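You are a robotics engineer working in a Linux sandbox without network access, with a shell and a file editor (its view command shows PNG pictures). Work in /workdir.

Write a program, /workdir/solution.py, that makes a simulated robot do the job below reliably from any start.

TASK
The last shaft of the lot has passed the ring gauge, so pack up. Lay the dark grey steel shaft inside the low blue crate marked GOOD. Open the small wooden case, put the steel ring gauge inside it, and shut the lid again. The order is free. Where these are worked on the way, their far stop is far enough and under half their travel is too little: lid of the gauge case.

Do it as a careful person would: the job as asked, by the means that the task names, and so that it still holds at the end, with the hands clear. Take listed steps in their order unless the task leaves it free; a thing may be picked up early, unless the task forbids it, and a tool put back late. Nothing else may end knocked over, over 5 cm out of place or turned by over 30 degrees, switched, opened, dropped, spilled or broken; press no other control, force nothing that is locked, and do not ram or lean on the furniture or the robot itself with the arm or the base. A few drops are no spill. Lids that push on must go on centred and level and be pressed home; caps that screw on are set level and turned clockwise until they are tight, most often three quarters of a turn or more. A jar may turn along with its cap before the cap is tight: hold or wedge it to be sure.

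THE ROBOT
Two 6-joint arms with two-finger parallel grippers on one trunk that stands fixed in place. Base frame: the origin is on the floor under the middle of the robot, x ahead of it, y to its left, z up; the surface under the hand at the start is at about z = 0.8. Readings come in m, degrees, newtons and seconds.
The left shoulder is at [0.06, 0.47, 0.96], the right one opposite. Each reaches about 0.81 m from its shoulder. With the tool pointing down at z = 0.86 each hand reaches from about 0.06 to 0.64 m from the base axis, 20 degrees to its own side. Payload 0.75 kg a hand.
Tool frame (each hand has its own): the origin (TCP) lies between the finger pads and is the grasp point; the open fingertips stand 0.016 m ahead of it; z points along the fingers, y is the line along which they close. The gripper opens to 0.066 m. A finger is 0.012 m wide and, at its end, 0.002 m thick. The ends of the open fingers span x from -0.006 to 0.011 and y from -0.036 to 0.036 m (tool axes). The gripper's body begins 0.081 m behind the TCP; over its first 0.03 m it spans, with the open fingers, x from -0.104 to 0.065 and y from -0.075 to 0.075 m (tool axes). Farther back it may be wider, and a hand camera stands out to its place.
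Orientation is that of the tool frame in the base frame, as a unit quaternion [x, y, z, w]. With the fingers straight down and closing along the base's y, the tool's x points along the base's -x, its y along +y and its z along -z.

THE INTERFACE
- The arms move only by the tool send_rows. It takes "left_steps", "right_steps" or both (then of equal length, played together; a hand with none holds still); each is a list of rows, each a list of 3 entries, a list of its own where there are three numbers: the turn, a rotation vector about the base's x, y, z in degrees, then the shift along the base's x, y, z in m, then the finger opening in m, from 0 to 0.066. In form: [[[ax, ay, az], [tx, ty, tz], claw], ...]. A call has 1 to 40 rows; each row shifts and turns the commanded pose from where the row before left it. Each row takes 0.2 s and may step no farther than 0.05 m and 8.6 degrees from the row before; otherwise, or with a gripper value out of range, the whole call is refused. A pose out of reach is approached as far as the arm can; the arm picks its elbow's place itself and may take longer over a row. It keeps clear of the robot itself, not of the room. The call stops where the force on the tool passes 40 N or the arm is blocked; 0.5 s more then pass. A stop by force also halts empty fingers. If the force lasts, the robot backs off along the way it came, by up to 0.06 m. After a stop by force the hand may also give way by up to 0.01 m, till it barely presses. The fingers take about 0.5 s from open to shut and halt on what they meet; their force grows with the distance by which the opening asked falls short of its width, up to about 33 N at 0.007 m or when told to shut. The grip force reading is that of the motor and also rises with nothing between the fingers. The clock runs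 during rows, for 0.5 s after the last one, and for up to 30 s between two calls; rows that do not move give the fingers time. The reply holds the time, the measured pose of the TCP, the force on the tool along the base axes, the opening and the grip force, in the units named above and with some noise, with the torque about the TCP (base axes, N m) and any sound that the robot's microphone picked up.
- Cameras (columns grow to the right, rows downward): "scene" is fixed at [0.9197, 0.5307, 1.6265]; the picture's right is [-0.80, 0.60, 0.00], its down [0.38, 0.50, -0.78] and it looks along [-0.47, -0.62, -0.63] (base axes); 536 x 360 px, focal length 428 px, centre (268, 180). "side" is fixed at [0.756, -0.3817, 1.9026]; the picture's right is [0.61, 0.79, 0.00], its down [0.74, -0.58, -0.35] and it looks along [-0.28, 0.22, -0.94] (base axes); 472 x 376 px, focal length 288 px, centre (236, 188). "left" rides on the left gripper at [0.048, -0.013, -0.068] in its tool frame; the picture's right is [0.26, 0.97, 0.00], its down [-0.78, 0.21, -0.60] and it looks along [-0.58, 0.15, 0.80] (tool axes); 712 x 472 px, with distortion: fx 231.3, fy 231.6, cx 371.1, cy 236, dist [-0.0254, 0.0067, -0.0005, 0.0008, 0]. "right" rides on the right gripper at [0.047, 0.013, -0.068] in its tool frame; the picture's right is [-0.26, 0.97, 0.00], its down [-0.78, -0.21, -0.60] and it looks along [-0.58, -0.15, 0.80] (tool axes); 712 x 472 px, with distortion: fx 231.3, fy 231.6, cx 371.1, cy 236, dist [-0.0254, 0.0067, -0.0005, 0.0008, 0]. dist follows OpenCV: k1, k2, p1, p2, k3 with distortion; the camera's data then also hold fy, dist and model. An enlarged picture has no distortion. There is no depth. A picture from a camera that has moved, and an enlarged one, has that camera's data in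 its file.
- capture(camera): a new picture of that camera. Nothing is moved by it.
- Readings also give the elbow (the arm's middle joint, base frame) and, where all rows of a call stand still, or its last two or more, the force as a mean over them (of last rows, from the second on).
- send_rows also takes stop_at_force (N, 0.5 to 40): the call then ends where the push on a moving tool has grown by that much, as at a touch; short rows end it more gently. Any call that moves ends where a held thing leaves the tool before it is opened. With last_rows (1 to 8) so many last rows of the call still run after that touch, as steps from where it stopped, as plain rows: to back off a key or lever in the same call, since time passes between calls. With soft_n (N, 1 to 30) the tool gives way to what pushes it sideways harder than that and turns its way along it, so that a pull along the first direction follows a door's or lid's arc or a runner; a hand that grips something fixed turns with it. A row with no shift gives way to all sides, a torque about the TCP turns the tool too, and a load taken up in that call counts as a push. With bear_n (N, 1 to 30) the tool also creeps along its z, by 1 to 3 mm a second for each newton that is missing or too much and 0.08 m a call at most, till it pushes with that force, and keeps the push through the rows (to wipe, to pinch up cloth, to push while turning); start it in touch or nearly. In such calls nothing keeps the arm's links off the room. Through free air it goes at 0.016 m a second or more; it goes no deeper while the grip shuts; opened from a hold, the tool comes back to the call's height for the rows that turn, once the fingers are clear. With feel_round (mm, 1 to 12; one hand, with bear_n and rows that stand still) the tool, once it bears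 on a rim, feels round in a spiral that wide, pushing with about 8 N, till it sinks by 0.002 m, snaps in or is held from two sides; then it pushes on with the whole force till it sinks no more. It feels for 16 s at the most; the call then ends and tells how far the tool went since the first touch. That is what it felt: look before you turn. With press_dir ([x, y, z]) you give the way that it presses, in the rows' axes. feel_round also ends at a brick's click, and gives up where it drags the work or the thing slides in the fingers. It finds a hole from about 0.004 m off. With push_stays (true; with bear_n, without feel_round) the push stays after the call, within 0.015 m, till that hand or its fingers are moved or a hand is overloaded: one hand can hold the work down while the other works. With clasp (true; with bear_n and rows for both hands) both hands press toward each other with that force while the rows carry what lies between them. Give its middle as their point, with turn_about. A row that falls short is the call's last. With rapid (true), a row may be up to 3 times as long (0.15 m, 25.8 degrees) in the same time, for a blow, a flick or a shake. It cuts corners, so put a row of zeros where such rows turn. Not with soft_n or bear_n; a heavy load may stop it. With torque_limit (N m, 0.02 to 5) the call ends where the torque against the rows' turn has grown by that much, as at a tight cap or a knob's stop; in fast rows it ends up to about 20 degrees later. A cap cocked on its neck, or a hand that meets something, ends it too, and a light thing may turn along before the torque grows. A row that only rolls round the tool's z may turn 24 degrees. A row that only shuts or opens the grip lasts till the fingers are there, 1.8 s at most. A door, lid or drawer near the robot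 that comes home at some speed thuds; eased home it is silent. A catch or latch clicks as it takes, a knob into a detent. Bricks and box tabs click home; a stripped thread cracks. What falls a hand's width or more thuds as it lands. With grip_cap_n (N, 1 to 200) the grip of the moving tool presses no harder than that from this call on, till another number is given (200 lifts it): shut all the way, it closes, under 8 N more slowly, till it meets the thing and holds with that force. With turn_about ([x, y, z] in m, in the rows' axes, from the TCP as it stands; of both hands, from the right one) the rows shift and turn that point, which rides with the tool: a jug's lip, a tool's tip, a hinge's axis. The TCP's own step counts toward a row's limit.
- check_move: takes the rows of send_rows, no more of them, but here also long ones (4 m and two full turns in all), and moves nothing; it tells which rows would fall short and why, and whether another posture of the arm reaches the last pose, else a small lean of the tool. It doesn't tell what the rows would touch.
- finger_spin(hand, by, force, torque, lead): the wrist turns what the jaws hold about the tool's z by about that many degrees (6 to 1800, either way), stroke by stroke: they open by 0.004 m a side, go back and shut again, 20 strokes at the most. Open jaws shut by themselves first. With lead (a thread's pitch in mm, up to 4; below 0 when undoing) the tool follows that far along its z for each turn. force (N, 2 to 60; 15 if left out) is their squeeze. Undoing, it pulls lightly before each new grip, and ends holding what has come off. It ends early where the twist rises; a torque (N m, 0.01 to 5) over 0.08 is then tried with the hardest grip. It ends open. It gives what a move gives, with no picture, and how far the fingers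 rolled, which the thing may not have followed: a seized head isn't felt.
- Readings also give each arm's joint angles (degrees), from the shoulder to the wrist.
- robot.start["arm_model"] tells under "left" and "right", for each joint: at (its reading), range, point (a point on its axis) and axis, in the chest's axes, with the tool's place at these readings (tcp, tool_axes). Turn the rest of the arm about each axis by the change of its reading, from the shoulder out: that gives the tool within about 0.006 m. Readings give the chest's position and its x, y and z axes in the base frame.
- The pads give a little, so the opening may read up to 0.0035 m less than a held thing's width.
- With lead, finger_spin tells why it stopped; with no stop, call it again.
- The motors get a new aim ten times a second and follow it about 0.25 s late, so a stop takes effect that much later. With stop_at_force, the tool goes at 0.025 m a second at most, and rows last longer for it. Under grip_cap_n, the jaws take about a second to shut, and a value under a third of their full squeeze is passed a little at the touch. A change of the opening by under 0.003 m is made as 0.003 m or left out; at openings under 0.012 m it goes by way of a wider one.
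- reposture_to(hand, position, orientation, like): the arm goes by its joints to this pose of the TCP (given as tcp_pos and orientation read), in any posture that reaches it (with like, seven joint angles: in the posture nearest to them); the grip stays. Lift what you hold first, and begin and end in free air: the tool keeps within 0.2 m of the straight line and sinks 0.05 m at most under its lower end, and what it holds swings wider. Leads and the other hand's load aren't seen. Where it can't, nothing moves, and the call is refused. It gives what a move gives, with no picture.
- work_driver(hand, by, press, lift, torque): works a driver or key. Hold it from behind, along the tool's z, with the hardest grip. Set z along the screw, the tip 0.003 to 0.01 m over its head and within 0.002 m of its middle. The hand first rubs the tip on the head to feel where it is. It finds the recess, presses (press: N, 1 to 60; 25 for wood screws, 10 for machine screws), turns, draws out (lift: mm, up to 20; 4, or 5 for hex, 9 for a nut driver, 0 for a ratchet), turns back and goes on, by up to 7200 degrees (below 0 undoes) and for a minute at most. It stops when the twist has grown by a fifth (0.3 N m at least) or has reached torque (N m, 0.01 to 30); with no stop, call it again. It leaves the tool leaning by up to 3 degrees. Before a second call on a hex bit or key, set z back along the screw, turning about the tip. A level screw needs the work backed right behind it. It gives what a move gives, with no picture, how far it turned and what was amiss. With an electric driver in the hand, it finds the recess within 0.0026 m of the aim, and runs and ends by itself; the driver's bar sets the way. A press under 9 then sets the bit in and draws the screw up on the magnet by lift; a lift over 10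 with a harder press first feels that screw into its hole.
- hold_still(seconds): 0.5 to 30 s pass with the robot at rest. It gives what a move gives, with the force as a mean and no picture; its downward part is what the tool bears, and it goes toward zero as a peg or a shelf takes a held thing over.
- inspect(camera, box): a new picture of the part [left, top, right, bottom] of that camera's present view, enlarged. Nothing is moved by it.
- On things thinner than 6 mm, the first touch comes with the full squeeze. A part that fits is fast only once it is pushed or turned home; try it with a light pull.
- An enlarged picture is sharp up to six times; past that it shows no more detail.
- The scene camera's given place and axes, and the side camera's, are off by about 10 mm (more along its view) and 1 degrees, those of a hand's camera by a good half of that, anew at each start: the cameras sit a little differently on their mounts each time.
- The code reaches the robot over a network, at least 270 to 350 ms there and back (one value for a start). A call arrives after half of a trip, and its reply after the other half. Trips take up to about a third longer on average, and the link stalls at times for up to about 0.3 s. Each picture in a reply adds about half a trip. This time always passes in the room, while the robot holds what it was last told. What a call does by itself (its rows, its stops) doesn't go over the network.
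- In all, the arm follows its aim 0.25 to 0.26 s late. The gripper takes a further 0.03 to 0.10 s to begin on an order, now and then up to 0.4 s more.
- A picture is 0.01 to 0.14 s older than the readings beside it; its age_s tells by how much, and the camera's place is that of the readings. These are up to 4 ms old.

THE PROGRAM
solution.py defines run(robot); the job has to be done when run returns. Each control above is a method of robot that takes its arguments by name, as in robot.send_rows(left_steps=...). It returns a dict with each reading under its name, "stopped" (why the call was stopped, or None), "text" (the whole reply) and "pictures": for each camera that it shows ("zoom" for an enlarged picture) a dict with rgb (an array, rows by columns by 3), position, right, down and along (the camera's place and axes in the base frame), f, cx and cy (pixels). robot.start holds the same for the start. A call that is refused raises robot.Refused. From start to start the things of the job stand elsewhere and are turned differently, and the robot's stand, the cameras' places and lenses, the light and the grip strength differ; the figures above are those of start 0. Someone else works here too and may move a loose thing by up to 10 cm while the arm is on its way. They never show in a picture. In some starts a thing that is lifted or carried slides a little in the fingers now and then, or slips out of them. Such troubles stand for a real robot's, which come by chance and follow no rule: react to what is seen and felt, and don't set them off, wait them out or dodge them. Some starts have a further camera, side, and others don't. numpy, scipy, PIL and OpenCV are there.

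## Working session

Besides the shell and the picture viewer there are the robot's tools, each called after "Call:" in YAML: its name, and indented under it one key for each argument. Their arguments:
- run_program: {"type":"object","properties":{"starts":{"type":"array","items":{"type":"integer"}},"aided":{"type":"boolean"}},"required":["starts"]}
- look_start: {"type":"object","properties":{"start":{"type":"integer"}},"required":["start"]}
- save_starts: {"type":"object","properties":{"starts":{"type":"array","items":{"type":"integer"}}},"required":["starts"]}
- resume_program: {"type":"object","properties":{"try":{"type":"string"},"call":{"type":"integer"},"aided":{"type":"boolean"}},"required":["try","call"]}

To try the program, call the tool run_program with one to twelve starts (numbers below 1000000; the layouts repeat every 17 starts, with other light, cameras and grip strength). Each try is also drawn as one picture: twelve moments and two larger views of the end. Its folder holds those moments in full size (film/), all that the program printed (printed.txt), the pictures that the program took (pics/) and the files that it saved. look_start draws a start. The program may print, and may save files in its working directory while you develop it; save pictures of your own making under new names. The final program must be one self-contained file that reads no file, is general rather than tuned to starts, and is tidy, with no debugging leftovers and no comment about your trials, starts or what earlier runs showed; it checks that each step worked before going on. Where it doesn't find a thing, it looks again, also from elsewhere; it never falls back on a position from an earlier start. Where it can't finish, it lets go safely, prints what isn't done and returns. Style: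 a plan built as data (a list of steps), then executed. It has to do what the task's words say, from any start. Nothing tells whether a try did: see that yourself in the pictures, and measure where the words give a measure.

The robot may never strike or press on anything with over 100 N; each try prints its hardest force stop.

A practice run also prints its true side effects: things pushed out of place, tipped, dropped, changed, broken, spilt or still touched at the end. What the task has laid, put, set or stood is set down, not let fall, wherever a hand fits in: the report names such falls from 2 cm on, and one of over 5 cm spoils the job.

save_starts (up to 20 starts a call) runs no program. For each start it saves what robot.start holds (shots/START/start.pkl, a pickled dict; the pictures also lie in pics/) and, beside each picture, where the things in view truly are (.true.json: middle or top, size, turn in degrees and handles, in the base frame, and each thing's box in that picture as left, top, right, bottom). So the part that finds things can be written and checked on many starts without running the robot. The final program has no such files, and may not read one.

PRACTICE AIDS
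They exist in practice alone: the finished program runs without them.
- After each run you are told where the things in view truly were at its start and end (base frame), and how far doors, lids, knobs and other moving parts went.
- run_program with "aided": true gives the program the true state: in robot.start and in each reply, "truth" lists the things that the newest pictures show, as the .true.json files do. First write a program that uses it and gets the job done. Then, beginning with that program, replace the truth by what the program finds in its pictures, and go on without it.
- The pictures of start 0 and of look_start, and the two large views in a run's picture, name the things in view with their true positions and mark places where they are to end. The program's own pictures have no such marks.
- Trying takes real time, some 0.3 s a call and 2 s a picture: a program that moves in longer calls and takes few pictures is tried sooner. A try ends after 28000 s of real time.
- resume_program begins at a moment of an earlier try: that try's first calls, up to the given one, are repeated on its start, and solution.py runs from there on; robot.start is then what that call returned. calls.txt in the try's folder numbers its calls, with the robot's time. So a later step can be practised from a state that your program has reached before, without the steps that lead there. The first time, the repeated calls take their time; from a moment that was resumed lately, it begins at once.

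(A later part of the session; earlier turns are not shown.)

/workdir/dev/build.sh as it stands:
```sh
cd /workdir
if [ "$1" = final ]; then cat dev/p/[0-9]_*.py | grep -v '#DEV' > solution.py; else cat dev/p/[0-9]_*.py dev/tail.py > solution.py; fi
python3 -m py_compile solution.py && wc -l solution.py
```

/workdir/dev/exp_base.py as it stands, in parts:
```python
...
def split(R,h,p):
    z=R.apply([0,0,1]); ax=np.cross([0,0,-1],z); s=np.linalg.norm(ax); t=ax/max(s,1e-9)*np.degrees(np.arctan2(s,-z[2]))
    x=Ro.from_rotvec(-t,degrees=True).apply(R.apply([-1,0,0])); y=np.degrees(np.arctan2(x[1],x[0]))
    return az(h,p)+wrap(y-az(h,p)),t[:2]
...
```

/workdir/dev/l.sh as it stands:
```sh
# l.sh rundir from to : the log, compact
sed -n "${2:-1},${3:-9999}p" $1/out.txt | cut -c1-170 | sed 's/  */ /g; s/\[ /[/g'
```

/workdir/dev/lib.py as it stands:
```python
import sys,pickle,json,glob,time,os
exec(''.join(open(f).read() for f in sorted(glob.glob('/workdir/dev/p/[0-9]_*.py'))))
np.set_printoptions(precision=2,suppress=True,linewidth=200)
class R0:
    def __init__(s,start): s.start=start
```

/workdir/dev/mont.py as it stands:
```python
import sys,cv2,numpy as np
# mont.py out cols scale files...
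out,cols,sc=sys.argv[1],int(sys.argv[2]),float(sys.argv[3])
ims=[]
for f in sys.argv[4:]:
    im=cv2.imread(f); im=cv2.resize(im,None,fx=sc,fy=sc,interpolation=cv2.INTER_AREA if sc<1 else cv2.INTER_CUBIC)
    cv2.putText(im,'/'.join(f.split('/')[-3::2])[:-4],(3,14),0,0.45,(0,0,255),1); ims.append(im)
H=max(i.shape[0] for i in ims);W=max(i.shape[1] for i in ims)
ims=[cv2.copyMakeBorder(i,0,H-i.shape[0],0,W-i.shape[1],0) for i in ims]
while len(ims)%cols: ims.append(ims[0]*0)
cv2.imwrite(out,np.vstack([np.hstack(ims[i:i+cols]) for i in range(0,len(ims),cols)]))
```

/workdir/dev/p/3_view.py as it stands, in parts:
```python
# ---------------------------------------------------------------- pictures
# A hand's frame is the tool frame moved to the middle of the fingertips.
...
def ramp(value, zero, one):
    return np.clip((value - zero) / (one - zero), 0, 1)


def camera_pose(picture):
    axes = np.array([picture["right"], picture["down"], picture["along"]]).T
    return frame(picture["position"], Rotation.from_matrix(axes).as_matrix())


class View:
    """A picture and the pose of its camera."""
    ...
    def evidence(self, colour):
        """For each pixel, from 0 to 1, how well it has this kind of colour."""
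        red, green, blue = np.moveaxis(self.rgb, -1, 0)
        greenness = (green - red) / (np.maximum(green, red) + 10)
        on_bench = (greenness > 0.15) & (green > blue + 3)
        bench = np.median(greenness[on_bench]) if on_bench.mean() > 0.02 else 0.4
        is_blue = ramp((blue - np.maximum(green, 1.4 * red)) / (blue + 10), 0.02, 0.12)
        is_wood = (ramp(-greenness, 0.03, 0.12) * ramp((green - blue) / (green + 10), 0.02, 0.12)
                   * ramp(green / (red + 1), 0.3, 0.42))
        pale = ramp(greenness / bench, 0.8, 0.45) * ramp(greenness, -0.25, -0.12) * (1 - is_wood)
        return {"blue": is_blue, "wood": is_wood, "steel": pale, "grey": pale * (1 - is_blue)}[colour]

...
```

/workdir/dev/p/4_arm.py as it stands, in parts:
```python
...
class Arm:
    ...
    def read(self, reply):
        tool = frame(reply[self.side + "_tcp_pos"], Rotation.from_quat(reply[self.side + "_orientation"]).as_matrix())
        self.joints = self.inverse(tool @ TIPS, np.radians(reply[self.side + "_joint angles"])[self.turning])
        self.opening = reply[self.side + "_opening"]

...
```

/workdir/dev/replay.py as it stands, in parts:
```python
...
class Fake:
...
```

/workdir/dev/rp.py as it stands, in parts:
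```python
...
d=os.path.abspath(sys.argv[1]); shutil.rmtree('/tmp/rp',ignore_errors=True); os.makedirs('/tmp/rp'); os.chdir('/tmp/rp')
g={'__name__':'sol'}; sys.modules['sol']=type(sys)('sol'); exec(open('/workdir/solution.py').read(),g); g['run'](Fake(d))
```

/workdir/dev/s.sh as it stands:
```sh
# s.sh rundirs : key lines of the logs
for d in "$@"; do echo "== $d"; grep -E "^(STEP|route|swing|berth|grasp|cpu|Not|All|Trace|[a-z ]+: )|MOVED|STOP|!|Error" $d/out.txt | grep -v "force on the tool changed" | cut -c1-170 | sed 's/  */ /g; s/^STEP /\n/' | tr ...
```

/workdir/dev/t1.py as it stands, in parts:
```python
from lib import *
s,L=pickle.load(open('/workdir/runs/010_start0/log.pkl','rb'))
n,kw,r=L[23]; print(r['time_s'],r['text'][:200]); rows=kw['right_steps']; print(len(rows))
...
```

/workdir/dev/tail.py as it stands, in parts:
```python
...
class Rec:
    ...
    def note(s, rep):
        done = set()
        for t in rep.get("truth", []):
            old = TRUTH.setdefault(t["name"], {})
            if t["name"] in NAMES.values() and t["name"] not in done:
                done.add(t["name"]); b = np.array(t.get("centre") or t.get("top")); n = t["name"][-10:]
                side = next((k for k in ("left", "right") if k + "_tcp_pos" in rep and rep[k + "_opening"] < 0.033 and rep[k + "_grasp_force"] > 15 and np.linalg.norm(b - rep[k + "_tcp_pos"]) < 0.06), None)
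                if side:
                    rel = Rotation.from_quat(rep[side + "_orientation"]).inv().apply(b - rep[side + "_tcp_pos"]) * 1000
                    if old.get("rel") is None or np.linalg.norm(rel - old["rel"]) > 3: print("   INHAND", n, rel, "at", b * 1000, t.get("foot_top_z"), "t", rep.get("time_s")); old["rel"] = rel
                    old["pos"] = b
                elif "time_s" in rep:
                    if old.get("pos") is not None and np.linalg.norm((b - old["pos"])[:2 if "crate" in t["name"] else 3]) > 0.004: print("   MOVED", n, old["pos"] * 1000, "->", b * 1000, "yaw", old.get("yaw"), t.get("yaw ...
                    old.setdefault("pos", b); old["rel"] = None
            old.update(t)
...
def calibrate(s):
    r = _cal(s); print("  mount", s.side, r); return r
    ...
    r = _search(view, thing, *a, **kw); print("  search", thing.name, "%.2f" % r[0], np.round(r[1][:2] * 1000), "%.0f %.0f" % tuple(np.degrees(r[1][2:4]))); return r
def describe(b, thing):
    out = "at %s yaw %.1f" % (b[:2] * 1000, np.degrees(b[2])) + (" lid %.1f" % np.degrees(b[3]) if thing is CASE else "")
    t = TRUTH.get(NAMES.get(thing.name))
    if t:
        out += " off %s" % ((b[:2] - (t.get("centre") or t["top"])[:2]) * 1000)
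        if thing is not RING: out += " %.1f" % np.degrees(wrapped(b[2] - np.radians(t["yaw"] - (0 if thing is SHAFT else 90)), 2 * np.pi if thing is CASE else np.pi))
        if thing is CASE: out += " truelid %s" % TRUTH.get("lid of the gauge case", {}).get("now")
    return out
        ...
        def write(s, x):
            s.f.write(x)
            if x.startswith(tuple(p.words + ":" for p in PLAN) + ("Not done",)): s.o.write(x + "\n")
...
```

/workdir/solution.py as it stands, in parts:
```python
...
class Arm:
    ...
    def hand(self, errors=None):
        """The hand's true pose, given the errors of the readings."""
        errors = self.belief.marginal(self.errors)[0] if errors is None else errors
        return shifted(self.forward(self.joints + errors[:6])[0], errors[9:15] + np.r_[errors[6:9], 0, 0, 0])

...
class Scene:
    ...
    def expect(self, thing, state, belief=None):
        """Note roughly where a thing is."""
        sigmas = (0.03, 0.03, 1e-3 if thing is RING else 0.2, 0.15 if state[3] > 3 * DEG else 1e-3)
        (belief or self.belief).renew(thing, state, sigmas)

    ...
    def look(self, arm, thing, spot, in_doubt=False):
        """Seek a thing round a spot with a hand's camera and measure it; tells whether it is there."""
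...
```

```bash
cd /workdir; bash dev/s.sh runs/014_*; grep -E "^M#|search shaft" runs/014_start1/out.txt | head -22 | cut -c1-120 | sed 's/  */ /g'; o=runs/014_start1/ov; ls $o | head -20
```

```text
== runs/014_start1
|look over the bench
lay the shaft in the crate|route 16.5 right 35 crate|grasp 2.1 [ 0. 0. 35.]|lay the shaft in the crate: the shaft is not where it was|route 16.2 right 35 crate|grasp 2.1 [ 0. 0. 35.]|lay the shaft in the crate: the shaft has been moved|route 12.5 right 35 crate|grasp 2.1 [ 0. 0. 35.]|lay the shaft in the crate: the shaft has been moved|route 12.2 right 35 crate|grasp 2.1 [ 0. 0. 35.]|lay the shaft in the crate: the shaft has been moved|route 12.1 right 35 crate|grasp 2.1 [ 0. 0. 35.]|lay the shaft in the crate: the shaft has been moved|route 12.0 right 35 crate|grasp 2.1 [ 0. 0. 35.]|lay the shaft in the crate: the shaft has been moved|route 11.9 right 35 crate|grasp 2.1 [ 0. 0. 35.]|lay the shaft in the crate: the shaft has been moved
open the case|swing 0.8 left [ 0. 0. -10.]| MOVED gauge case [442. 230. 810.] -> [431. 231. 812.] yaw 96.0 96.0 t 213.0| MOVED gauge case [431. 231. 812.] -> [415. 231. 810.] yaw 96.0 95.0 t 214.4|swing 0.0 left [0. 0. 0.]| MOVED gauge case [415. 231. 810.] -> [411. 232. 810.] yaw 96.0 95.0 t 238.8| MOVED gauge case [411. 232. 810.] -> [407. 231. 810.] yaw 95.0 96.0 t 241.3
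put the ring gauge in the case|route 1.5 left -20 case|grasp 0.8 [230. 0. -20.]|berth 0.7 [0.3 0. 6.3] [ 0. 0. -20.]
shut the case|swing 0.4 left [ 0. 0. -15.]| MOVED ring gauge [406. 231. 811.] -> [402. 230. 811.] yaw -77.0 -77.0 t 323.9| MOVED gauge case [406. 231. 810.] -> [402. 231. 810.] yaw 96.0 96.0 t 323.9
draw the hands back|Not done: lay the shaft in the crate|cpu 35|
== runs/014_start2
|look over the bench
lay the shaft in the crate|route 8.8 right 35 crate|grasp 2.0 [ 0. 0. 35.]|berth 7.3 [-16.8 -39.8 15.2] [ 30. -20. 35.]| MOVED teel shaft [ 763. -368. 828.] -> [ 763. -368. 819.] yaw 31.0 31.0 t 62.4
open the case|swing 1.5 left [0. 0. 0.]| MOVED gauge case [328. 37. 810.] -> [325. 40. 811.] yaw 83.0 82.0 t 105.5| MOVED gauge case [325. 40. 811.] -> [316. 38. 810.] yaw 82.0 83.0 t 107.0
put the ring gauge in the case|route 3.2 right 20 case|grasp 0.6 [40. 0. 20.]|berth 2.6 [6.6 1.2 6.4] [165. -10. 20.]
shut the case|swing 1.5 left [0. 0. 0.]| MOVED ring gauge [326. 35. 815.] -> [325. 35. 811.] yaw 22.0 22.0 t 213.4
draw the hands back|All is packed up.|cpu 26|
== runs/014_start3
|look over the bench
lay the shaft in the crate|route 8.2 right 30 crate|grasp 1.4 [ 0. 0. 30.]|berth 6.8 [-27.1 -19.5 14.9] [ 40. -20. 30.]| MOVED teel shaft [ 758. -394. 826.] -> [ 758. -394. 819.] yaw -140.0 -140.0 t 58.2
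open the case|swing 0.9 left [ 0. 0. -15.]
put the ring gauge in the case|route 4.8 left 35 case|grasp 3.1 [320. 0. 35.]|berth 2.1 [-0.1 0. 6.5] [180. 0. 25.]
shut the case|swing 0.6 left [ 0. 0. -15.]| MOVED ring gauge [359. 188. 811.] -> [354. 187. 811.] yaw 3.0 3.0 t 206.8| MOVED gauge case [361. 191. 810.] -> [356. 190. 810.] yaw -72.0 -71.0 t 206.8
draw the hands back|All is packed up.|cpu 15|
== runs/014_start5
|look over the bench
lay the shaft in the crate|route 3.5 right 20 crate|grasp 0.6 [ 0. 0. 20.]|berth 2.9 [-37.7 0.3 14.6] [ 50. -20. 20.]| MOVED teel shaft [ 693. -323. 823.] -> [ 693. -323. 819.] yaw 51.0 51.0 t 53.6
open the case|swing 1.4 left [180. 0. 25.]
put the ring gauge in the case|route 4.2 left 30 case|grasp 4.0 [300. 0. 30.]|berth 1.4 [-0.5 0. 6.7] [180. 0. 30.]
shut the case|swing 1.1 left [180. 0. 25.]
draw the hands back|All is packed up.|cpu 17|
 search shaft 0.77 [420. -72.] 124 0
 search shaft 0.99 [408. -88.] 124 0
M#5_1 r crate free 0.89 at [ 802.7 -304. ] yaw -1.1 off [19.7 14. ] 0.9 dz -16.4
 search shaft 0.60 [406. -58.] 124 0
M#6_1 r shaft free 1.00 at [402.7 -54.5] yaw 124.5 off [ 2.7 22.5] 1.5 dz 0.4
M#7_1 r shaft stay 0.64 at [400.5 -55.9] yaw 123.5 off [ 0.5 21.1] 0.5 dz 2.7
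 search shaft 0.57 [399. -52.] 123 0
M#7_2 r shaft free 0.61 at [396.8 -51.6] yaw 122.1 off [-3.2 25.4] -0.9 dz 1.5
M#8_1 r shaft stay 0.56 at [398. -59.] yaw 124.0 off [-2. 18.] 1.0 dz 2.9
 search shaft 0.54 [392. -50.] 123 0
M#8_2 r shaft free 0.52 at [388.8 -47.2] yaw 122.9 off [-11.2 29.8] -0.1 dz 1.7
 search shaft 0.76 [404. -58.] 124 0
M#9_1 r shaft free 1.00 at [400. -53.9] yaw 124.4 off [ 0. 23.1] 1.4 dz -0.1
M#10_1 r shaft stay 0.64 at [398.7 -55.7] yaw 123.6 off [-1.3 21.3] 0.6 dz 1.8
 search shaft 0.59 [400. -56.] 123 0
M#10_2 r shaft free 0.64 at [398. -55.5] yaw 122.8 off [-2. 21.5] -0.2 dz 1.3
M#11_1 r shaft stay 0.61 at [397.3 -58.5] yaw 124.0 off [-2.7 18.5] 1.0 dz 2.5
 search shaft 0.56 [407. -72.] 124 0
M#11_2 r shaft free 0.98 at [ 422.5 -100.9] yaw 123.6 off [ 22.5 -23.9] 0.6 dz 1.4
 search shaft 0.64 [401. -61.] 124 0
M#12_1 r shaft free 0.93 at [399. -57.9] yaw 124.6 off [-1. 19.1] 1.6 dz -0.3
M#13_1 r shaft stay 0.70 at [397.8 -60. ] yaw 124.5 off [-2.2 17. ] 1.5 dz 1.6
05_1_crat.jpg
06_1_shaf.jpg
07_1_shaf.jpg
07_2_shaf.jpg
08_1_shaf.jpg
08_2_shaf.jpg
09_1_shaf.jpg
10_1_shaf.jpg
10_2_shaf.jpg
11_1_shaf.jpg
11_2_shaf.jpg
12_1_shaf.jpg
13_1_shaf.jpg
13_2_shaf.jpg
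14_1_shaf.jpg
15_1_shaf.jpg
15_2_shaf.jpg
16_1_shaf.jpg
17_1_shaf.jpg
17_2_shaf.jpg
```

```bash
cd /workdir; o=runs/014_start1/ov; python3 dev/mont.py dev/a.png 2 0.55 $o/05_1* $o/06_1* $o/07_1* $o/11_2*
```

```text
(no output)
```

View /workdir/dev/a.png

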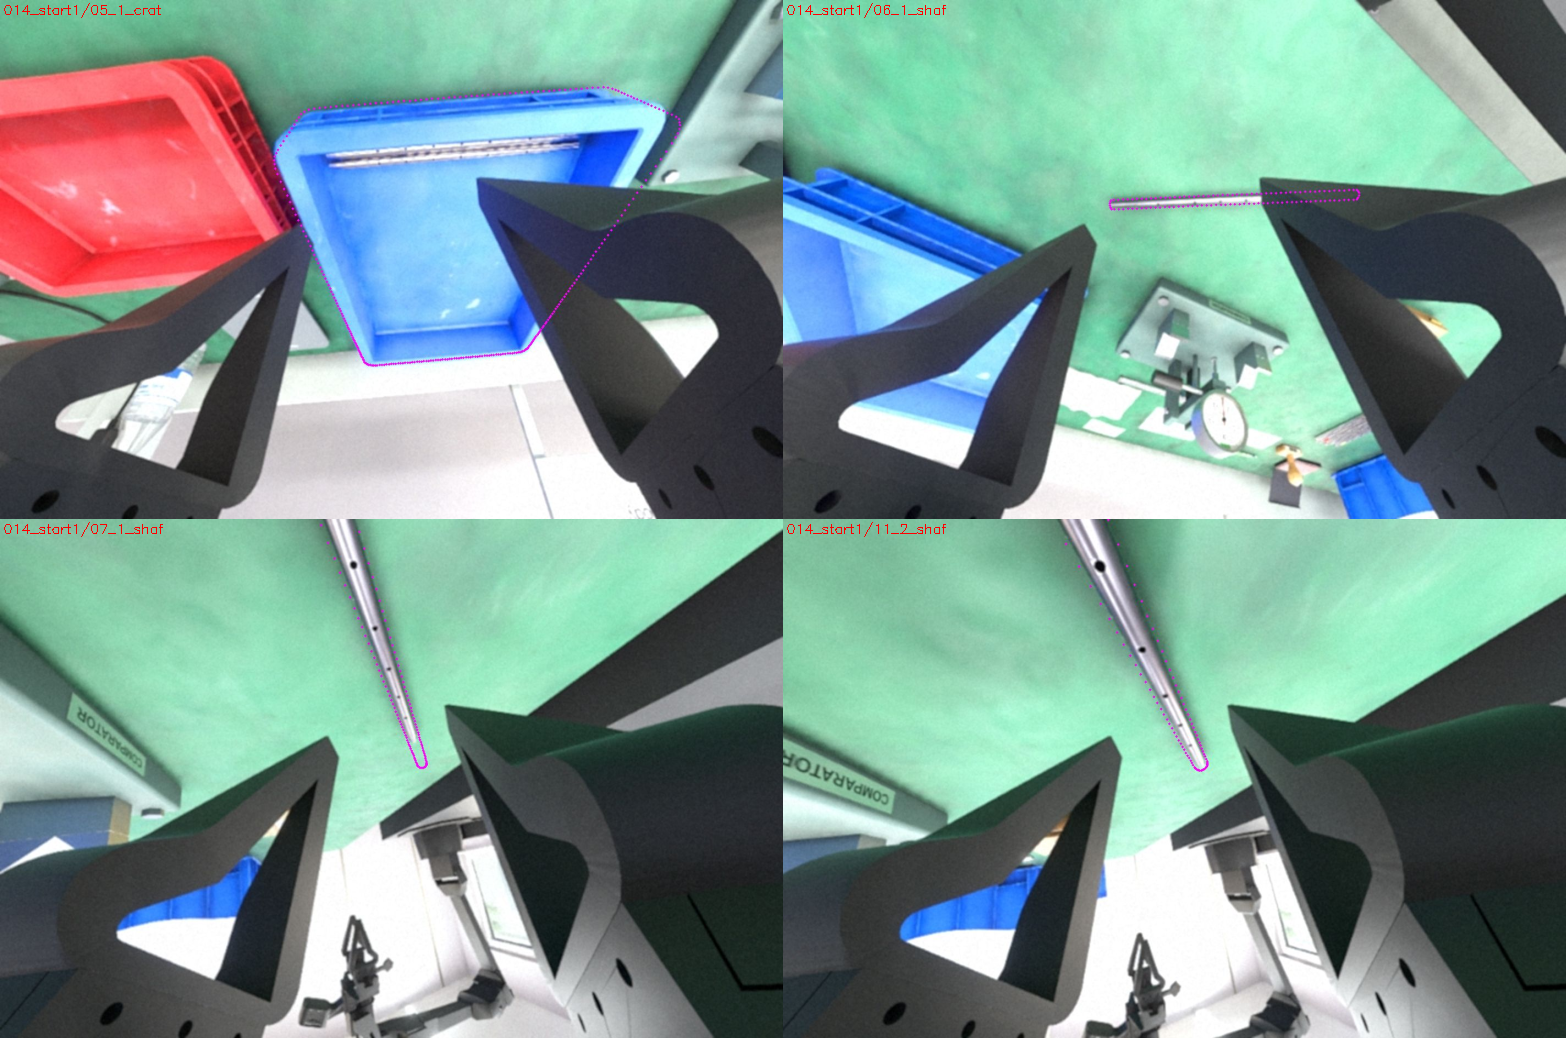

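```bash
cd /workdir; for s in 1 2; do n=$(grep -n "STEP open" runs/014_start$s/out.txt | cut -d: -f1); bash dev/l.sh runs/014_start$s $n $((n+38)) | grep -v search; done
```

```text
STEP open the case
 t184 c70 r -> [330 -423 1000 | 0 0 0] e [-1.5 -1.2 2.2] F [1 1 6] op 64.1 
 t187 c71 l -> [413 244 970 | -33 0 0] e [-0.2 -0.5 0.7] F [1 -1 7] op 66.0 
M#25_1 l case free 1.00 at [441. 228.2] yaw 2.8 lid 0.0 off [-1. -1.8] -3.2 truelid -0.0 dz -1.0
M#25_2 l case free 0.87 at [444.4 227.9] yaw 182.7 lid 0.0 off [2.4 -2.1] 176.7 truelid -0.0 dz -1.2
M#25_3 l case free 0.57 at [450.4 229.8] yaw 3.1 lid 93.8 off [8.4 -0.2] -2.9 truelid -0.0 dz -9.2
M#25_4 l case free 0.20 at [446.2 239.5] yaw 187.9 lid 120.2 off [4.2 9.5] -178.1 truelid -0.0 dz -10.8
swing 0.8 left [0. 0. -10.]
 grip l (0.066,) op 66.0 gf 0.1 F [-5 3 -5] [412 241 969 | -33 -1 -0] 
 t194 c74 l -> [505 231 866 | 3 0 -10] e [2.2 1.9 -1.7] F [4 -2 6] op 66.0 
M#26_1 l case stay 1.00 at [441.5 230.8] yaw 3.9 lid 0.0 off [-0.5 0.8] -2.1 truelid -0.0 dz -0.2
 t196 c76 l -> [500 235 837 | 4 0 -10] e [-0.1 -0.2 0.4] F [4 -1 5] op 66.0 
M#27_1 l case stay 1.00 at [441.5 230.2] yaw 4.0 lid 0.0 off [-0.5 0.2] -2.0 truelid -0.0 dz -0.1
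 t199 c78 l -> [496 234 817 | 4 0 -10] e [0.1 -1. 0.2] F [4 -1 5] op 66.0 
 grip l (0,) op 27.8 gf 5.6 F [6 -3 0] [495 233 815 | 4 0 -10] 
 t204 c80 l -> [493 234 840 | 4 0 -10] e [-0.5 -0.4 -4.2] F [-1 1 -10] op 27.8 
 t206 c81 l -> [485 233 861 | 4 0 -10] e [0.3 0.1 -0.7] F [22 -11 -4] op 27.8 
 t207 c82 l -> [472 232 880 | 4 0 -10] e [0.1 -0.6 0.2] F [21 -11 -4] op 27.8 
 t209 c83 l -> [455 231 896 | 4 0 -10] e [0.6 -0.6 1.3] F [21 -11 -3] op 27.8 
 t210 c84 l -> [435 230 907 | 4 0 -10] e [1. 1.2 -0. ] F [22 -12 -1] op 27.8 
 t212 c85 l -> [414 228 914 | 4 0 -10] e [0.2 0.7 1.4] F [20 -11 -1] op 27.8 
 MOVED gauge case [442. 230. 810.] -> [431. 231. 812.] yaw 96.0 96.0 t 213.0
 t213 c86 l -> [391 227 915 | 4 0 -10] e [-0.1 -0.7 1.1] F [17 -11 -2] op 27.8 
 MOVED gauge case [431. 231. 812.] -> [415. 231. 810.] yaw 96.0 95.0 t 214.4
 t214 c87 l -> [368 225 911 | 4 0 -10] e [-0.9 1.1 1.4] F [18 -10 -1] op 27.8 
 grip l (0.055,) op 54.5 gf 0.1 F [4 -4 -3] [367 225 913 | 4 -0 -10] 
 t217 c89 l -> [374 226 952 | 4 -0 -10] e [0.9 -0.7 -0.1] F [-1 0 -9] op 54.5 
 t220 c90 l -> [408 252 970 | -32 0 0] e [1.3 -0.2 1.9] F [16 -11 3] op 54.5 
M#28_1 l case stay 0.96 at [415.5 232.4] yaw 4.5 lid 90.4 off [0.5 1.4] -0.5 truelid 89.7 dz -1.2
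swing 0.0 left [0. 0. 0.]
 grip l (0.066,) op 65.5 gf 0.1 F [-1 1 -4] [409 254 970 | -32 -1 1] 
 t226 c93 l -> [367 229 965 | 5 0 0] e [-0.6 -1.1 -1.2] F [4 -2 5] op 65.5 
M#29_1 l case stay 0.98 at [415.5 232.4] yaw 4.5 lid 90.2 off [0.5 1.4] -0.5 truelid 89.7 dz 1.0
 t228 c95 l -> [367 229 935 | 5 0 0] e [-0.4 0.9 1.5] F [2 -2 7] op 65.5 
M#30_1 l case stay 0.95 at [415.8 232.3] yaw 4.5 lid 90.2 off [0.8 1.3] -0.5 truelid 89.7 dz 0.3
 t230 c97 l -> [367 228 915 | 5 0 0] e [1.3 0.6 1.1] F [1 -2 7] op 65.5 
 t231 c98 l -> [367 228 915 | 5 0 0] e [-0.3 -0.7 -1.2] F [0 1 5] op 65.5 
STEP open the case
 t74 c33 r -> [330 -423 1000 | 0 0 0] e [1. 1. 15.] F [14 3 4] op 24.1 
 t80 c34 l -> [292 62 970 | -60 0 0] e [-1.3 2.7 -2.1] F [3 -4 8] op 65.9 
M#11_1 l case free 0.88 at [332.1 40.3] yaw 170.8 lid 0.0 off [4.1 3.3] 178.8 truelid -0.0 dz -1.0
M#11_2 l case free 1.00 at [327.6 40.5] yaw 351.0 lid -0.0 off [-0.4 3.5] -1.0 truelid -0.0 dz -0.9
M#11_3 l case free 0.43 at [332.3 41.6] yaw 170.5 lid 106.8 off [4.3 4.6] 178.5 truelid -0.0 dz -7.9
M#11_4 l case free 0.61 at [332.7 35.4] yaw 350.5 lid 96.3 off [4.7 -1.6] -1.5 truelid -0.0 dz -9.0
swing 1.5 left [0. 0. 0.]
 grip l (0.066,) op 65.9 gf 0.1 F [-8 12 -8] [292 63 967 | -60 -0 0] 
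 t87 c37 l -> [383 32 867 | 351 0 0] e [0.4 -1.3 -1. ] F [4 -7 6] op 65.9 
M#12_1 l case stay 1.00 at [331. 40.] yaw 352.0 lid -0.0 off [3. 3.] -0.0 truelid -0.0 dz -0.0
 t90 c39 l -> [386 32 837 | 352 0 0] e [0.2 -0.9 0.7] F [4 -7 6] op 65.9 
M#13_1 l case stay 1.00 at [331.4 39.5] yaw 352.1 lid -0.0 off [3.4 2.5] 0.1 truelid -0.0 dz -0.4
 t92 c41 l -> [387 32 817 | 352 0 0] e [0. 0.1 0.5] F [4 -5 6] op 65.9 
 grip l (0,) op 27.7 gf 6.5 F [0 1 0] [387 32 816 | -8 -0 -0] 
 t98 c43 l -> [384 32 840 | 352 0 0] e [0.4 0.7 -4. ] F [-4 4 -9] op 27.7 
 t99 c44 l -> [375 33 861 | 352 0 0] e [-1.2 -1.9 -0.1] F [18 -23 -2] op 27.7 
 t101 c45 l -> [363 35 880 | 352 0 0] e [2.2 -0.2 -0.9] F [16 -22 -2] op 28.1 
 t102 c46 l -> [346 37 895 | 352 0 0] e [-0.1 -0.2 0.8] F [15 -22 -3] op 28.1 
 t104 c47 l -> [326 40 907 | 352 0 0] e [-1.2 0.6 1.8] F [14 -22 0] op 27.7 
 MOVED gauge case [328. 37. 810.] -> [325. 40. 811.] yaw 83.0 82.0 t 105.5
 t106 c48 l -> [305 43 913 | 352 0 0] e [-1.1 2.1 2.5] F [14 -21 1] op 27.7 
 MOVED gauge case [325. 40. 811.] -> [316. 38. 810.] yaw 82.0 83.0 t 107.0
 t107 c49 l -> [282 46 915 | 352 0 0] e [0.8 -1.8 0.2] F [11 -20 0] op 27.7 
 t109 c50 l -> [260 49 911 | 352 0 0] e [0. 0.1 2.5] F [11 -21 2] op 27.7 
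 grip l (0.055,) op 54.7 gf 0.0 F [0 0 -2] [259 50 914 | -8 -0 0] 
 t112 c52 l -> [259 50 954 | -8 -0 0] e [0.4 -0.5 -0.7] F [-1 2 -10] op 54.7 
 t115 c53 l -> [310 73 970 | -58 0 0] e [2.3 1. 0.5] F [-9 12 -4] op 54.7 
M#14_1 l case stay 0.84 at [318.3 42.1] yaw 352.2 lid 96.6 off [4.3 3.1] 0.2 truelid 96.7 dz -0.6
M#14_2 l case free 0.84 at [316.4 40.9] yaw 351.9 lid 96.6 off [2.4 1.9] -0.1 truelid 96.7 dz -0.6
M#14_3 l case free 0.40 at [317.9 41.6] yaw 532.1 lid 100.5 off [3.9 2.6] -179.9 truelid 96.7 dz -0.5
M#14_4 l case free 0.30 at [307.1 43.9] yaw 343.1 lid -0.0 off [-6.9 4.9] -8.9 truelid 96.7 dz 1.5
M#14_5 l case free 0.15 at [296.6 39.7] yaw 512.7 lid 0.0 off [-17.4 0.7] 160.7 truelid 96.7 dz -0.7
STEP put the ring gauge in the case
 t124 c55 l -> [330 423 1000 | 0 0 0] e [-2.5 -1.4 5.8] F [13 -4 3] op 54.7 
```

```bash
cd /workdir; cat > dev/ev.py <<'E'
import sys; sys.path.insert(0,'/workdir/dev'); exec(open('/workdir/dev/lib.py').read())
ims=[]
for spec in sys.argv[2:]:
    d,n=spec.split(':'); st,log=pickle.load(open('/workdir/runs/'+d+'/log.pkl','rb'))
    caps=[r for c,k,r in log if c=='capture']; p=list(caps[int(n)-1]['pictures'].values())[0]
    v=View(p,camera_pose(p)); e=v.evidence(sys.argv[1])
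    ims.append(np.hstack([p['rgb'][...,::-1],np.repeat((e*255).astype(np.uint8)[...,None],3,2)]))
    if sys.argv[1]=='blue': print([v.rgb[y,x].astype(int).tolist() for x,y in ((620,100),(615,110),(590,150),(596,110),(570,100),(450,250),(560,135))])
cv2.imwrite('/workdir/dev/a.png',np.vstack(ims))
E
python3 dev/ev.py blue 014_start1:5 014_start3:5; for s in 2 3 5; do grep -E "^M#.*(crate|shaft)" runs/014_start$s/out.txt | sed 's/  */ /g'; done; n=$(grep -n "^berth" runs/014_start2/out.txt | head -1| cut -d: -f1); bash dev/l.sh runs/014_start2 $n $((n+18))
```

```text
[[54, 82, 92], [55, 83, 98], [49, 77, 99], [185, 252, 253], [172, 248, 252], [141, 210, 254], [11, 80, 253]]
[[91, 141, 114], [123, 185, 210], [138, 194, 244], [133, 192, 237], [119, 171, 233], [94, 160, 242], [0, 45, 181]]
M#5_1 r crate free 0.95 at [ 785. -322.] yaw -0.6 off [ 5. -2.] -0.6 dz -7.4
M#6_1 r shaft free 0.91 at [ 402.1 -232.1] yaw 14.7 off [12.1 6.9] -0.3 dz -0.1
M#7_1 r shaft stay 1.00 at [ 405.7 -228.4] yaw 15.3 off [15.7 10.6] 0.3 dz 5.2
M#8_1 r shaft stay 1.00 at [ 405.4 -228.7] yaw 15.2 off [15.4 10.3] 0.2 dz -0.1
M#9_1 r crate stay 0.70 at [ 788.4 -320.6] yaw 0.1 off [ 8.4 -0.6] 0.1 dz 1.0
M#9_2 r crate free 0.60 at [ 789.4 -315.1] yaw -0.4 off [9.4 4.9] -0.4 dz -1.6
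M#10_1 r shaft stay 0.99 at [ 769. -365.1] yaw 30.6 off [6. 2.9] -0.4 dz -0.1
M#5_1 r crate free 0.96 at [ 786.7 -366.8] yaw 1.2 off [6.7 3.2] 1.2 dz -4.4
M#6_1 r shaft free 1.00 at [ 438.2 -273.2] yaw 40.4 off [5.2 3.8] 1.4 dz 0.9
M#7_1 r shaft stay 1.00 at [ 439.5 -275.5] yaw 39.5 off [6.5 1.5] 0.5 dz 0.4
M#8_1 r shaft stay 0.97 at [ 439. -275.6] yaw 39.5 off [6. 1.4] 0.5 dz 0.3
M#9_1 r crate stay 0.69 at [ 788.8 -370.2] yaw 0.1 off [ 8.8 -0.2] 0.1 dz -0.2
M#9_2 r crate free 0.68 at [ 790.1 -372.7] yaw -0.1 off [10.1 -2.7] -0.1 dz -0.2
M#10_1 r shaft stay 1.00 at [ 762.1 -392.9] yaw 40.1 off [4.1 1.1] 0.1 dz 0.2
M#5_1 r crate free 0.96 at [ 726.1 -312.1] yaw 1.5 off [-3.9 7.9] 1.5 dz -3.8
M#6_1 r shaft free 0.97 at [ 332.2 -257.2] yaw 34.0 off [ 3.2 11.8] 2.0 dz 4.2
M#7_1 r shaft stay 1.00 at [ 332.6 -257.4] yaw 33.9 off [ 3.6 11.6] 1.9 dz -0.7
M#8_1 r shaft stay 1.00 at [ 333. -257.1] yaw 33.9 off [ 4. 11.9] 1.9 dz -0.3
M#9_1 r crate stay 0.86 at [ 733. -311.4] yaw 0.8 off [3. 8.6] 0.8 dz -0.5
M#10_1 r shaft stay 1.00 at [ 692.2 -315. ] yaw 51.8 off [-0.8 8. ] 0.8 dz 0.4
berth 7.3 [-16.8 -39.8 15.2] [30. -20. 35.]
 INHAND teel shaft [14.9 -0.9 11.4] at [594. -369. 912.] [0.904, 0.92] t 47.2
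 t47 c20 r -> [611 -361 915 | 30 -20 35] e [-1.1 -0.5 -5.5] F [-19 -4 -2] op 9.0 
M#9_1 r crate stay 0.70 at [788.4 -320.6] yaw 0.1 off [8.4 -0.6] 0.1 dz 1.0
 search crate 0.43 [783. -311.] -3 0
M#9_2 r crate free 0.60 at [789.4 -315.1] yaw -0.4 off [9.4 4.9] -0.4 dz -1.6
 t52 c22 r -> [772 -360 845 | 30 -20 35] e [-0.9 -0.3 -2.7] F [10 3 5] op 9.0 
 INHAND ood shafts [-13.6 35.2 40.2] at [780. -320. 814.] None t 53.4
 t53 c23 r -> [772 -360 831 | 30 -20 35] e [-1.5 0.4 -3.9] F [4 2 4] op 9.0 
 t55 c24 r -> [772 -360 831 | 30 -20 35] e [-0.1 -0.1 -4.9] F [13 3 -7] op 9.0 
 t56 c25 r -> [772 -360 831 | 30 -20 35] e [-0.2 -1. -2.7] F [-5 -2 -11] op 9.0 
 t58 c26 r -> [772 -360 817 | 30 -20 35] e [-0.3 -0.1 11. ] F [-8 -1 0] op 9.0 G STOP stopped in row 1 (right hand): the force on the tool changed by as much as was ask
 INHAND ood shafts [-12.5 36.8 36.9] at [780. -320. 814.] None t 59.0
 t59 c27 r -> [772 -360 817 | 30 -20 35] e [1.3 -0.1 8.2] F [13 2 2] op 9.0 G 
 INHAND ood shafts [-15.4 36.2 35.2] at [780. -320. 814.] None t 60.9
 t61 c28 r -> [772 -360 817 | 30 -20 35] e [0.8 -1.1 5.3] F [-5 -2 -1] op 9.0 G STOP stopped in row 2 (right hand): the force on the tool changed by as much as was ask
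 MOVED teel shaft [763. -368. 828.] -> [763. -368. 819.] yaw 31.0 31.0 t 62.4
 grip r (0.024,) op 24.1 gf 0.0 F [36 6 -4] [773 -362 821 | 30 -20 35] 
 t64 c30 r -> [760 -363 866 | 30 -20 35] e [2.5 3.6 7. ] F [-5 -1 -10] op 24.1 
```

View /workdir/dev/a.png

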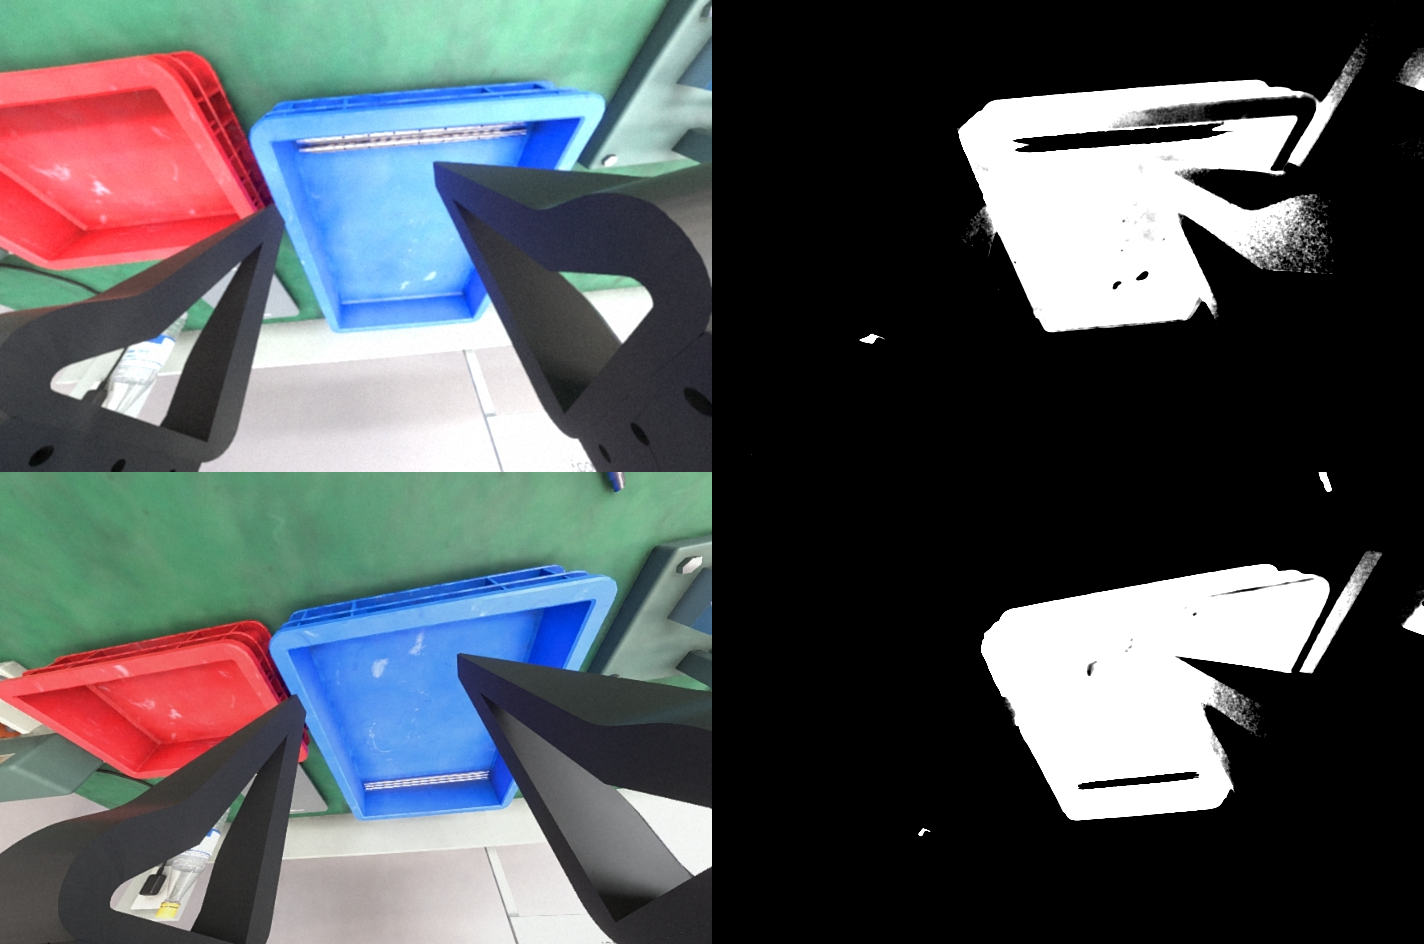

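```bash
cd /workdir; cat > dev/relook.py <<'E'
# relook.py [-v] [-t thing] rundirs : runs the logged looks through the current dev build (overlays in /tmp/rl/<run>/ov)
import sys,os,shutil,pickle,io,contextlib,numpy as np
sys.path.insert(0,'/workdir/dev'); from replay import Fake, End
def load(path):
    g={'__name__':'sol'}; sys.modules['sol']=type(sys)('sol'); exec(open(path).read(),g); return g
def events(d):
    f=d+'/events.pkl'
    if os.path.exists(f): return pickle.load(open(f,'rb'))
    g=load(d+'/solution.py'); S,A=g['Scene'],g['Arm']; ev=[]; fake=Fake(d); look,expect,cal=S.look,S.expect,A.calibrate
    def l(s,arm,thing,spot,in_doubt=False):
        ev.append(('look',arm.side,fake.k,arm.opening,arm.load and arm.load.name,arm.load_points,thing.name,np.array(spot),in_doubt,(arm,thing) in s.seen)); return look(s,arm,thing,spot,in_doubt)
    def e(s,thing,state,belief=None):
        if belief is None: ev.append(('expect',thing.name,np.array(state)))
        return expect(s,thing,state,belief)
    def c(s): ev.append(('cal',s.side,fake.k,s.joints,s.opening)); return cal(s)
    S.look,S.expect,A.calibrate=l,e,c
    os.makedirs('/tmp/ev',exist_ok=True); os.chdir('/tmp/ev'); g['run'](fake); pickle.dump(ev,open(f,'wb')); return ev
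args=sys.argv[1:]; verbose='-v' in args; only=args[args.index('-t')+1] if '-t' in args else None
for d in [os.path.abspath(a) for a in args if os.path.isdir(a)]:
    ev=events(d); w='/tmp/rl/'+os.path.basename(d); shutil.rmtree(w,ignore_errors=True); os.makedirs(w); os.chdir(w)
    g=load('/workdir/solution.py'); fake=Fake(d); rec=g['REC']=g['Rec'](fake); job=g['Job'](rec); T={t.name:t for t in g['THINGS']}; arms={a.side:a for a in job.arms}
    print('==',os.path.basename(d))
    def seek(k,arm):
        for c,kw,r in fake.log[fake.k:k]:
            rec.note(r)
            if c!='capture': arm.read(r)
        last=next(r for c,kw,r in fake.log[k-1::-1] if c!='capture'); arm.read(last)
        fake.k=k; rec.n=sum(c=='capture' for c,_,_ in fake.log[:k])
    for e in ev:
        buf=io.StringIO()
        with contextlib.redirect_stdout(buf):
            if e[0]=='expect': job.scene.expect(T[e[1]],e[2]); continue
            arm=arms[e[1]]
            if e[2]>=len(fake.log): break
            seek(e[2],arm)
            if e[0]=='cal': arm.calibrate(); continue
            arm.load,arm.load_points=T.get(e[4]),e[5]; thing=T[e[6]]
            if not e[9]: job.scene.seen.discard((arm,thing))
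            z=arm.hand()[2,3]; ok=job.scene.look(arm,thing,e[7],e[8])
        if only and not thing.name.startswith(only): continue
        lines=[l for l in buf.getvalue().split('\n') if l.startswith('M#') or (verbose and 'search' in l)]
        if verbose: print('\n'.join(' '.join(l.split()) for l in lines))
        else: print('#%d'%rec.n,arm.side[0],thing.name[:5],'ok' if ok else 'NO',' '.join(l.split()[3][0]+l.split()[4][1:] if l.split()[4][0]=='0' else l.split()[3][0]+'1' for l in [l.replace('ring  ','ring ').replace('dial  ','dial ') for l in lines]),' '.join(g['describe'](job.scene[thing],thing).split('yaw')[1].split()[1:]) if ok else '')
E
python3 - <<'E'
p='/workdir/dev/p/3_view.py'; s=open(p).read()
s=s.replace("is_blue = ramp((blue - np.maximum(green, 1.4 * red)) / (blue + 10), 0.02, 0.12)","is_blue = ramp(blue - red, 42, 75) * ramp(blue - green, -20, -4)")
open(p,'w').write(s)
p='/workdir/dev/tail.py'; s=open(p).read()
s=s.replace('''rep[k + "_grasp_force"] > 15 and np''','''rep[k + "_grasp_force"] > 15 and "c" not in t["name"] and np''')
open(p,'w').write(s)
E
bash dev/build.sh; export OMP_NUM_THREADS=1 OPENBLAS_NUM_THREADS=1; time python3 dev/relook.py -v -t crate runs/014_*; o=/tmp/rl; python3 dev/mont.py dev/a.png 2 0.55 $o/014_start1/ov/05_1* $o/014_start2/ov/09_1* $o/014_start3/ov/09_1* $o/014_start5/ov/05_1*
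```

```text
1247 solution.py
lay the shaft in the crate: the shaft is not where it was
lay the shaft in the crate: the shaft has been moved
lay the shaft in the crate: the shaft has been moved
lay the shaft in the crate: the shaft has been moved
lay the shaft in the crate: the shaft has been moved
lay the shaft in the crate: the shaft has been moved
lay the shaft in the crate: the shaft has been moved
Not done: lay the shaft in the crate
== 014_start1
search crate 0.71 [ 790. -310.] 0 0
M#5_1 r crate free 0.90 at [ 789.4 -308.8] yaw -0.4 off [6.4 9.2] 1.6 dz -7.7
== 014_start2
search crate 0.62 [ 790. -315.] -3 0
M#5_1 r crate free 0.93 at [ 785. -322.5] yaw -0.6 off [ 5. -2.5] -0.6 dz -6.8
M#9_1 r crate stay 0.70 at [ 787.1 -320.5] yaw 0.1 off [ 7.1 -0.5] 0.1 dz 0.7
search crate 0.43 [ 798. -316.] -6 0
M#9_2 r crate free 0.59 at [ 807.6 -319.4] yaw -0.3 off [27.6 0.6] -0.3 dz -0.7
== 014_start3
search crate 0.65 [ 780. -360.] 0 0
M#5_1 r crate free 0.94 at [ 785.9 -365.9] yaw 1.3 off [5.9 4.1] 1.3 dz -4.4
M#9_1 r crate stay 0.73 at [ 788.1 -369.2] yaw 0.1 off [8.1 0.8] 0.1 dz -0.3
search crate 0.54 [ 798. -365.] -3 0
M#9_2 r crate free 0.74 at [ 789.3 -368.1] yaw -0.0 off [9.3 1.9] -0.0 dz -0.5
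== 014_start5
search crate 0.70 [ 755. -310.] 3 0
M#5_1 r crate free 0.95 at [ 726.7 -310.9] yaw 1.7 off [-3.3 9.1] 1.7 dz -4.1
M#9_1 r crate stay 0.95 at [ 732.7 -310.2] yaw 1.1 off [2.7 9.8] 1.1 dz -0.0
real	2m25.368s
user	2m23.190s
sys	0m2.052s
```

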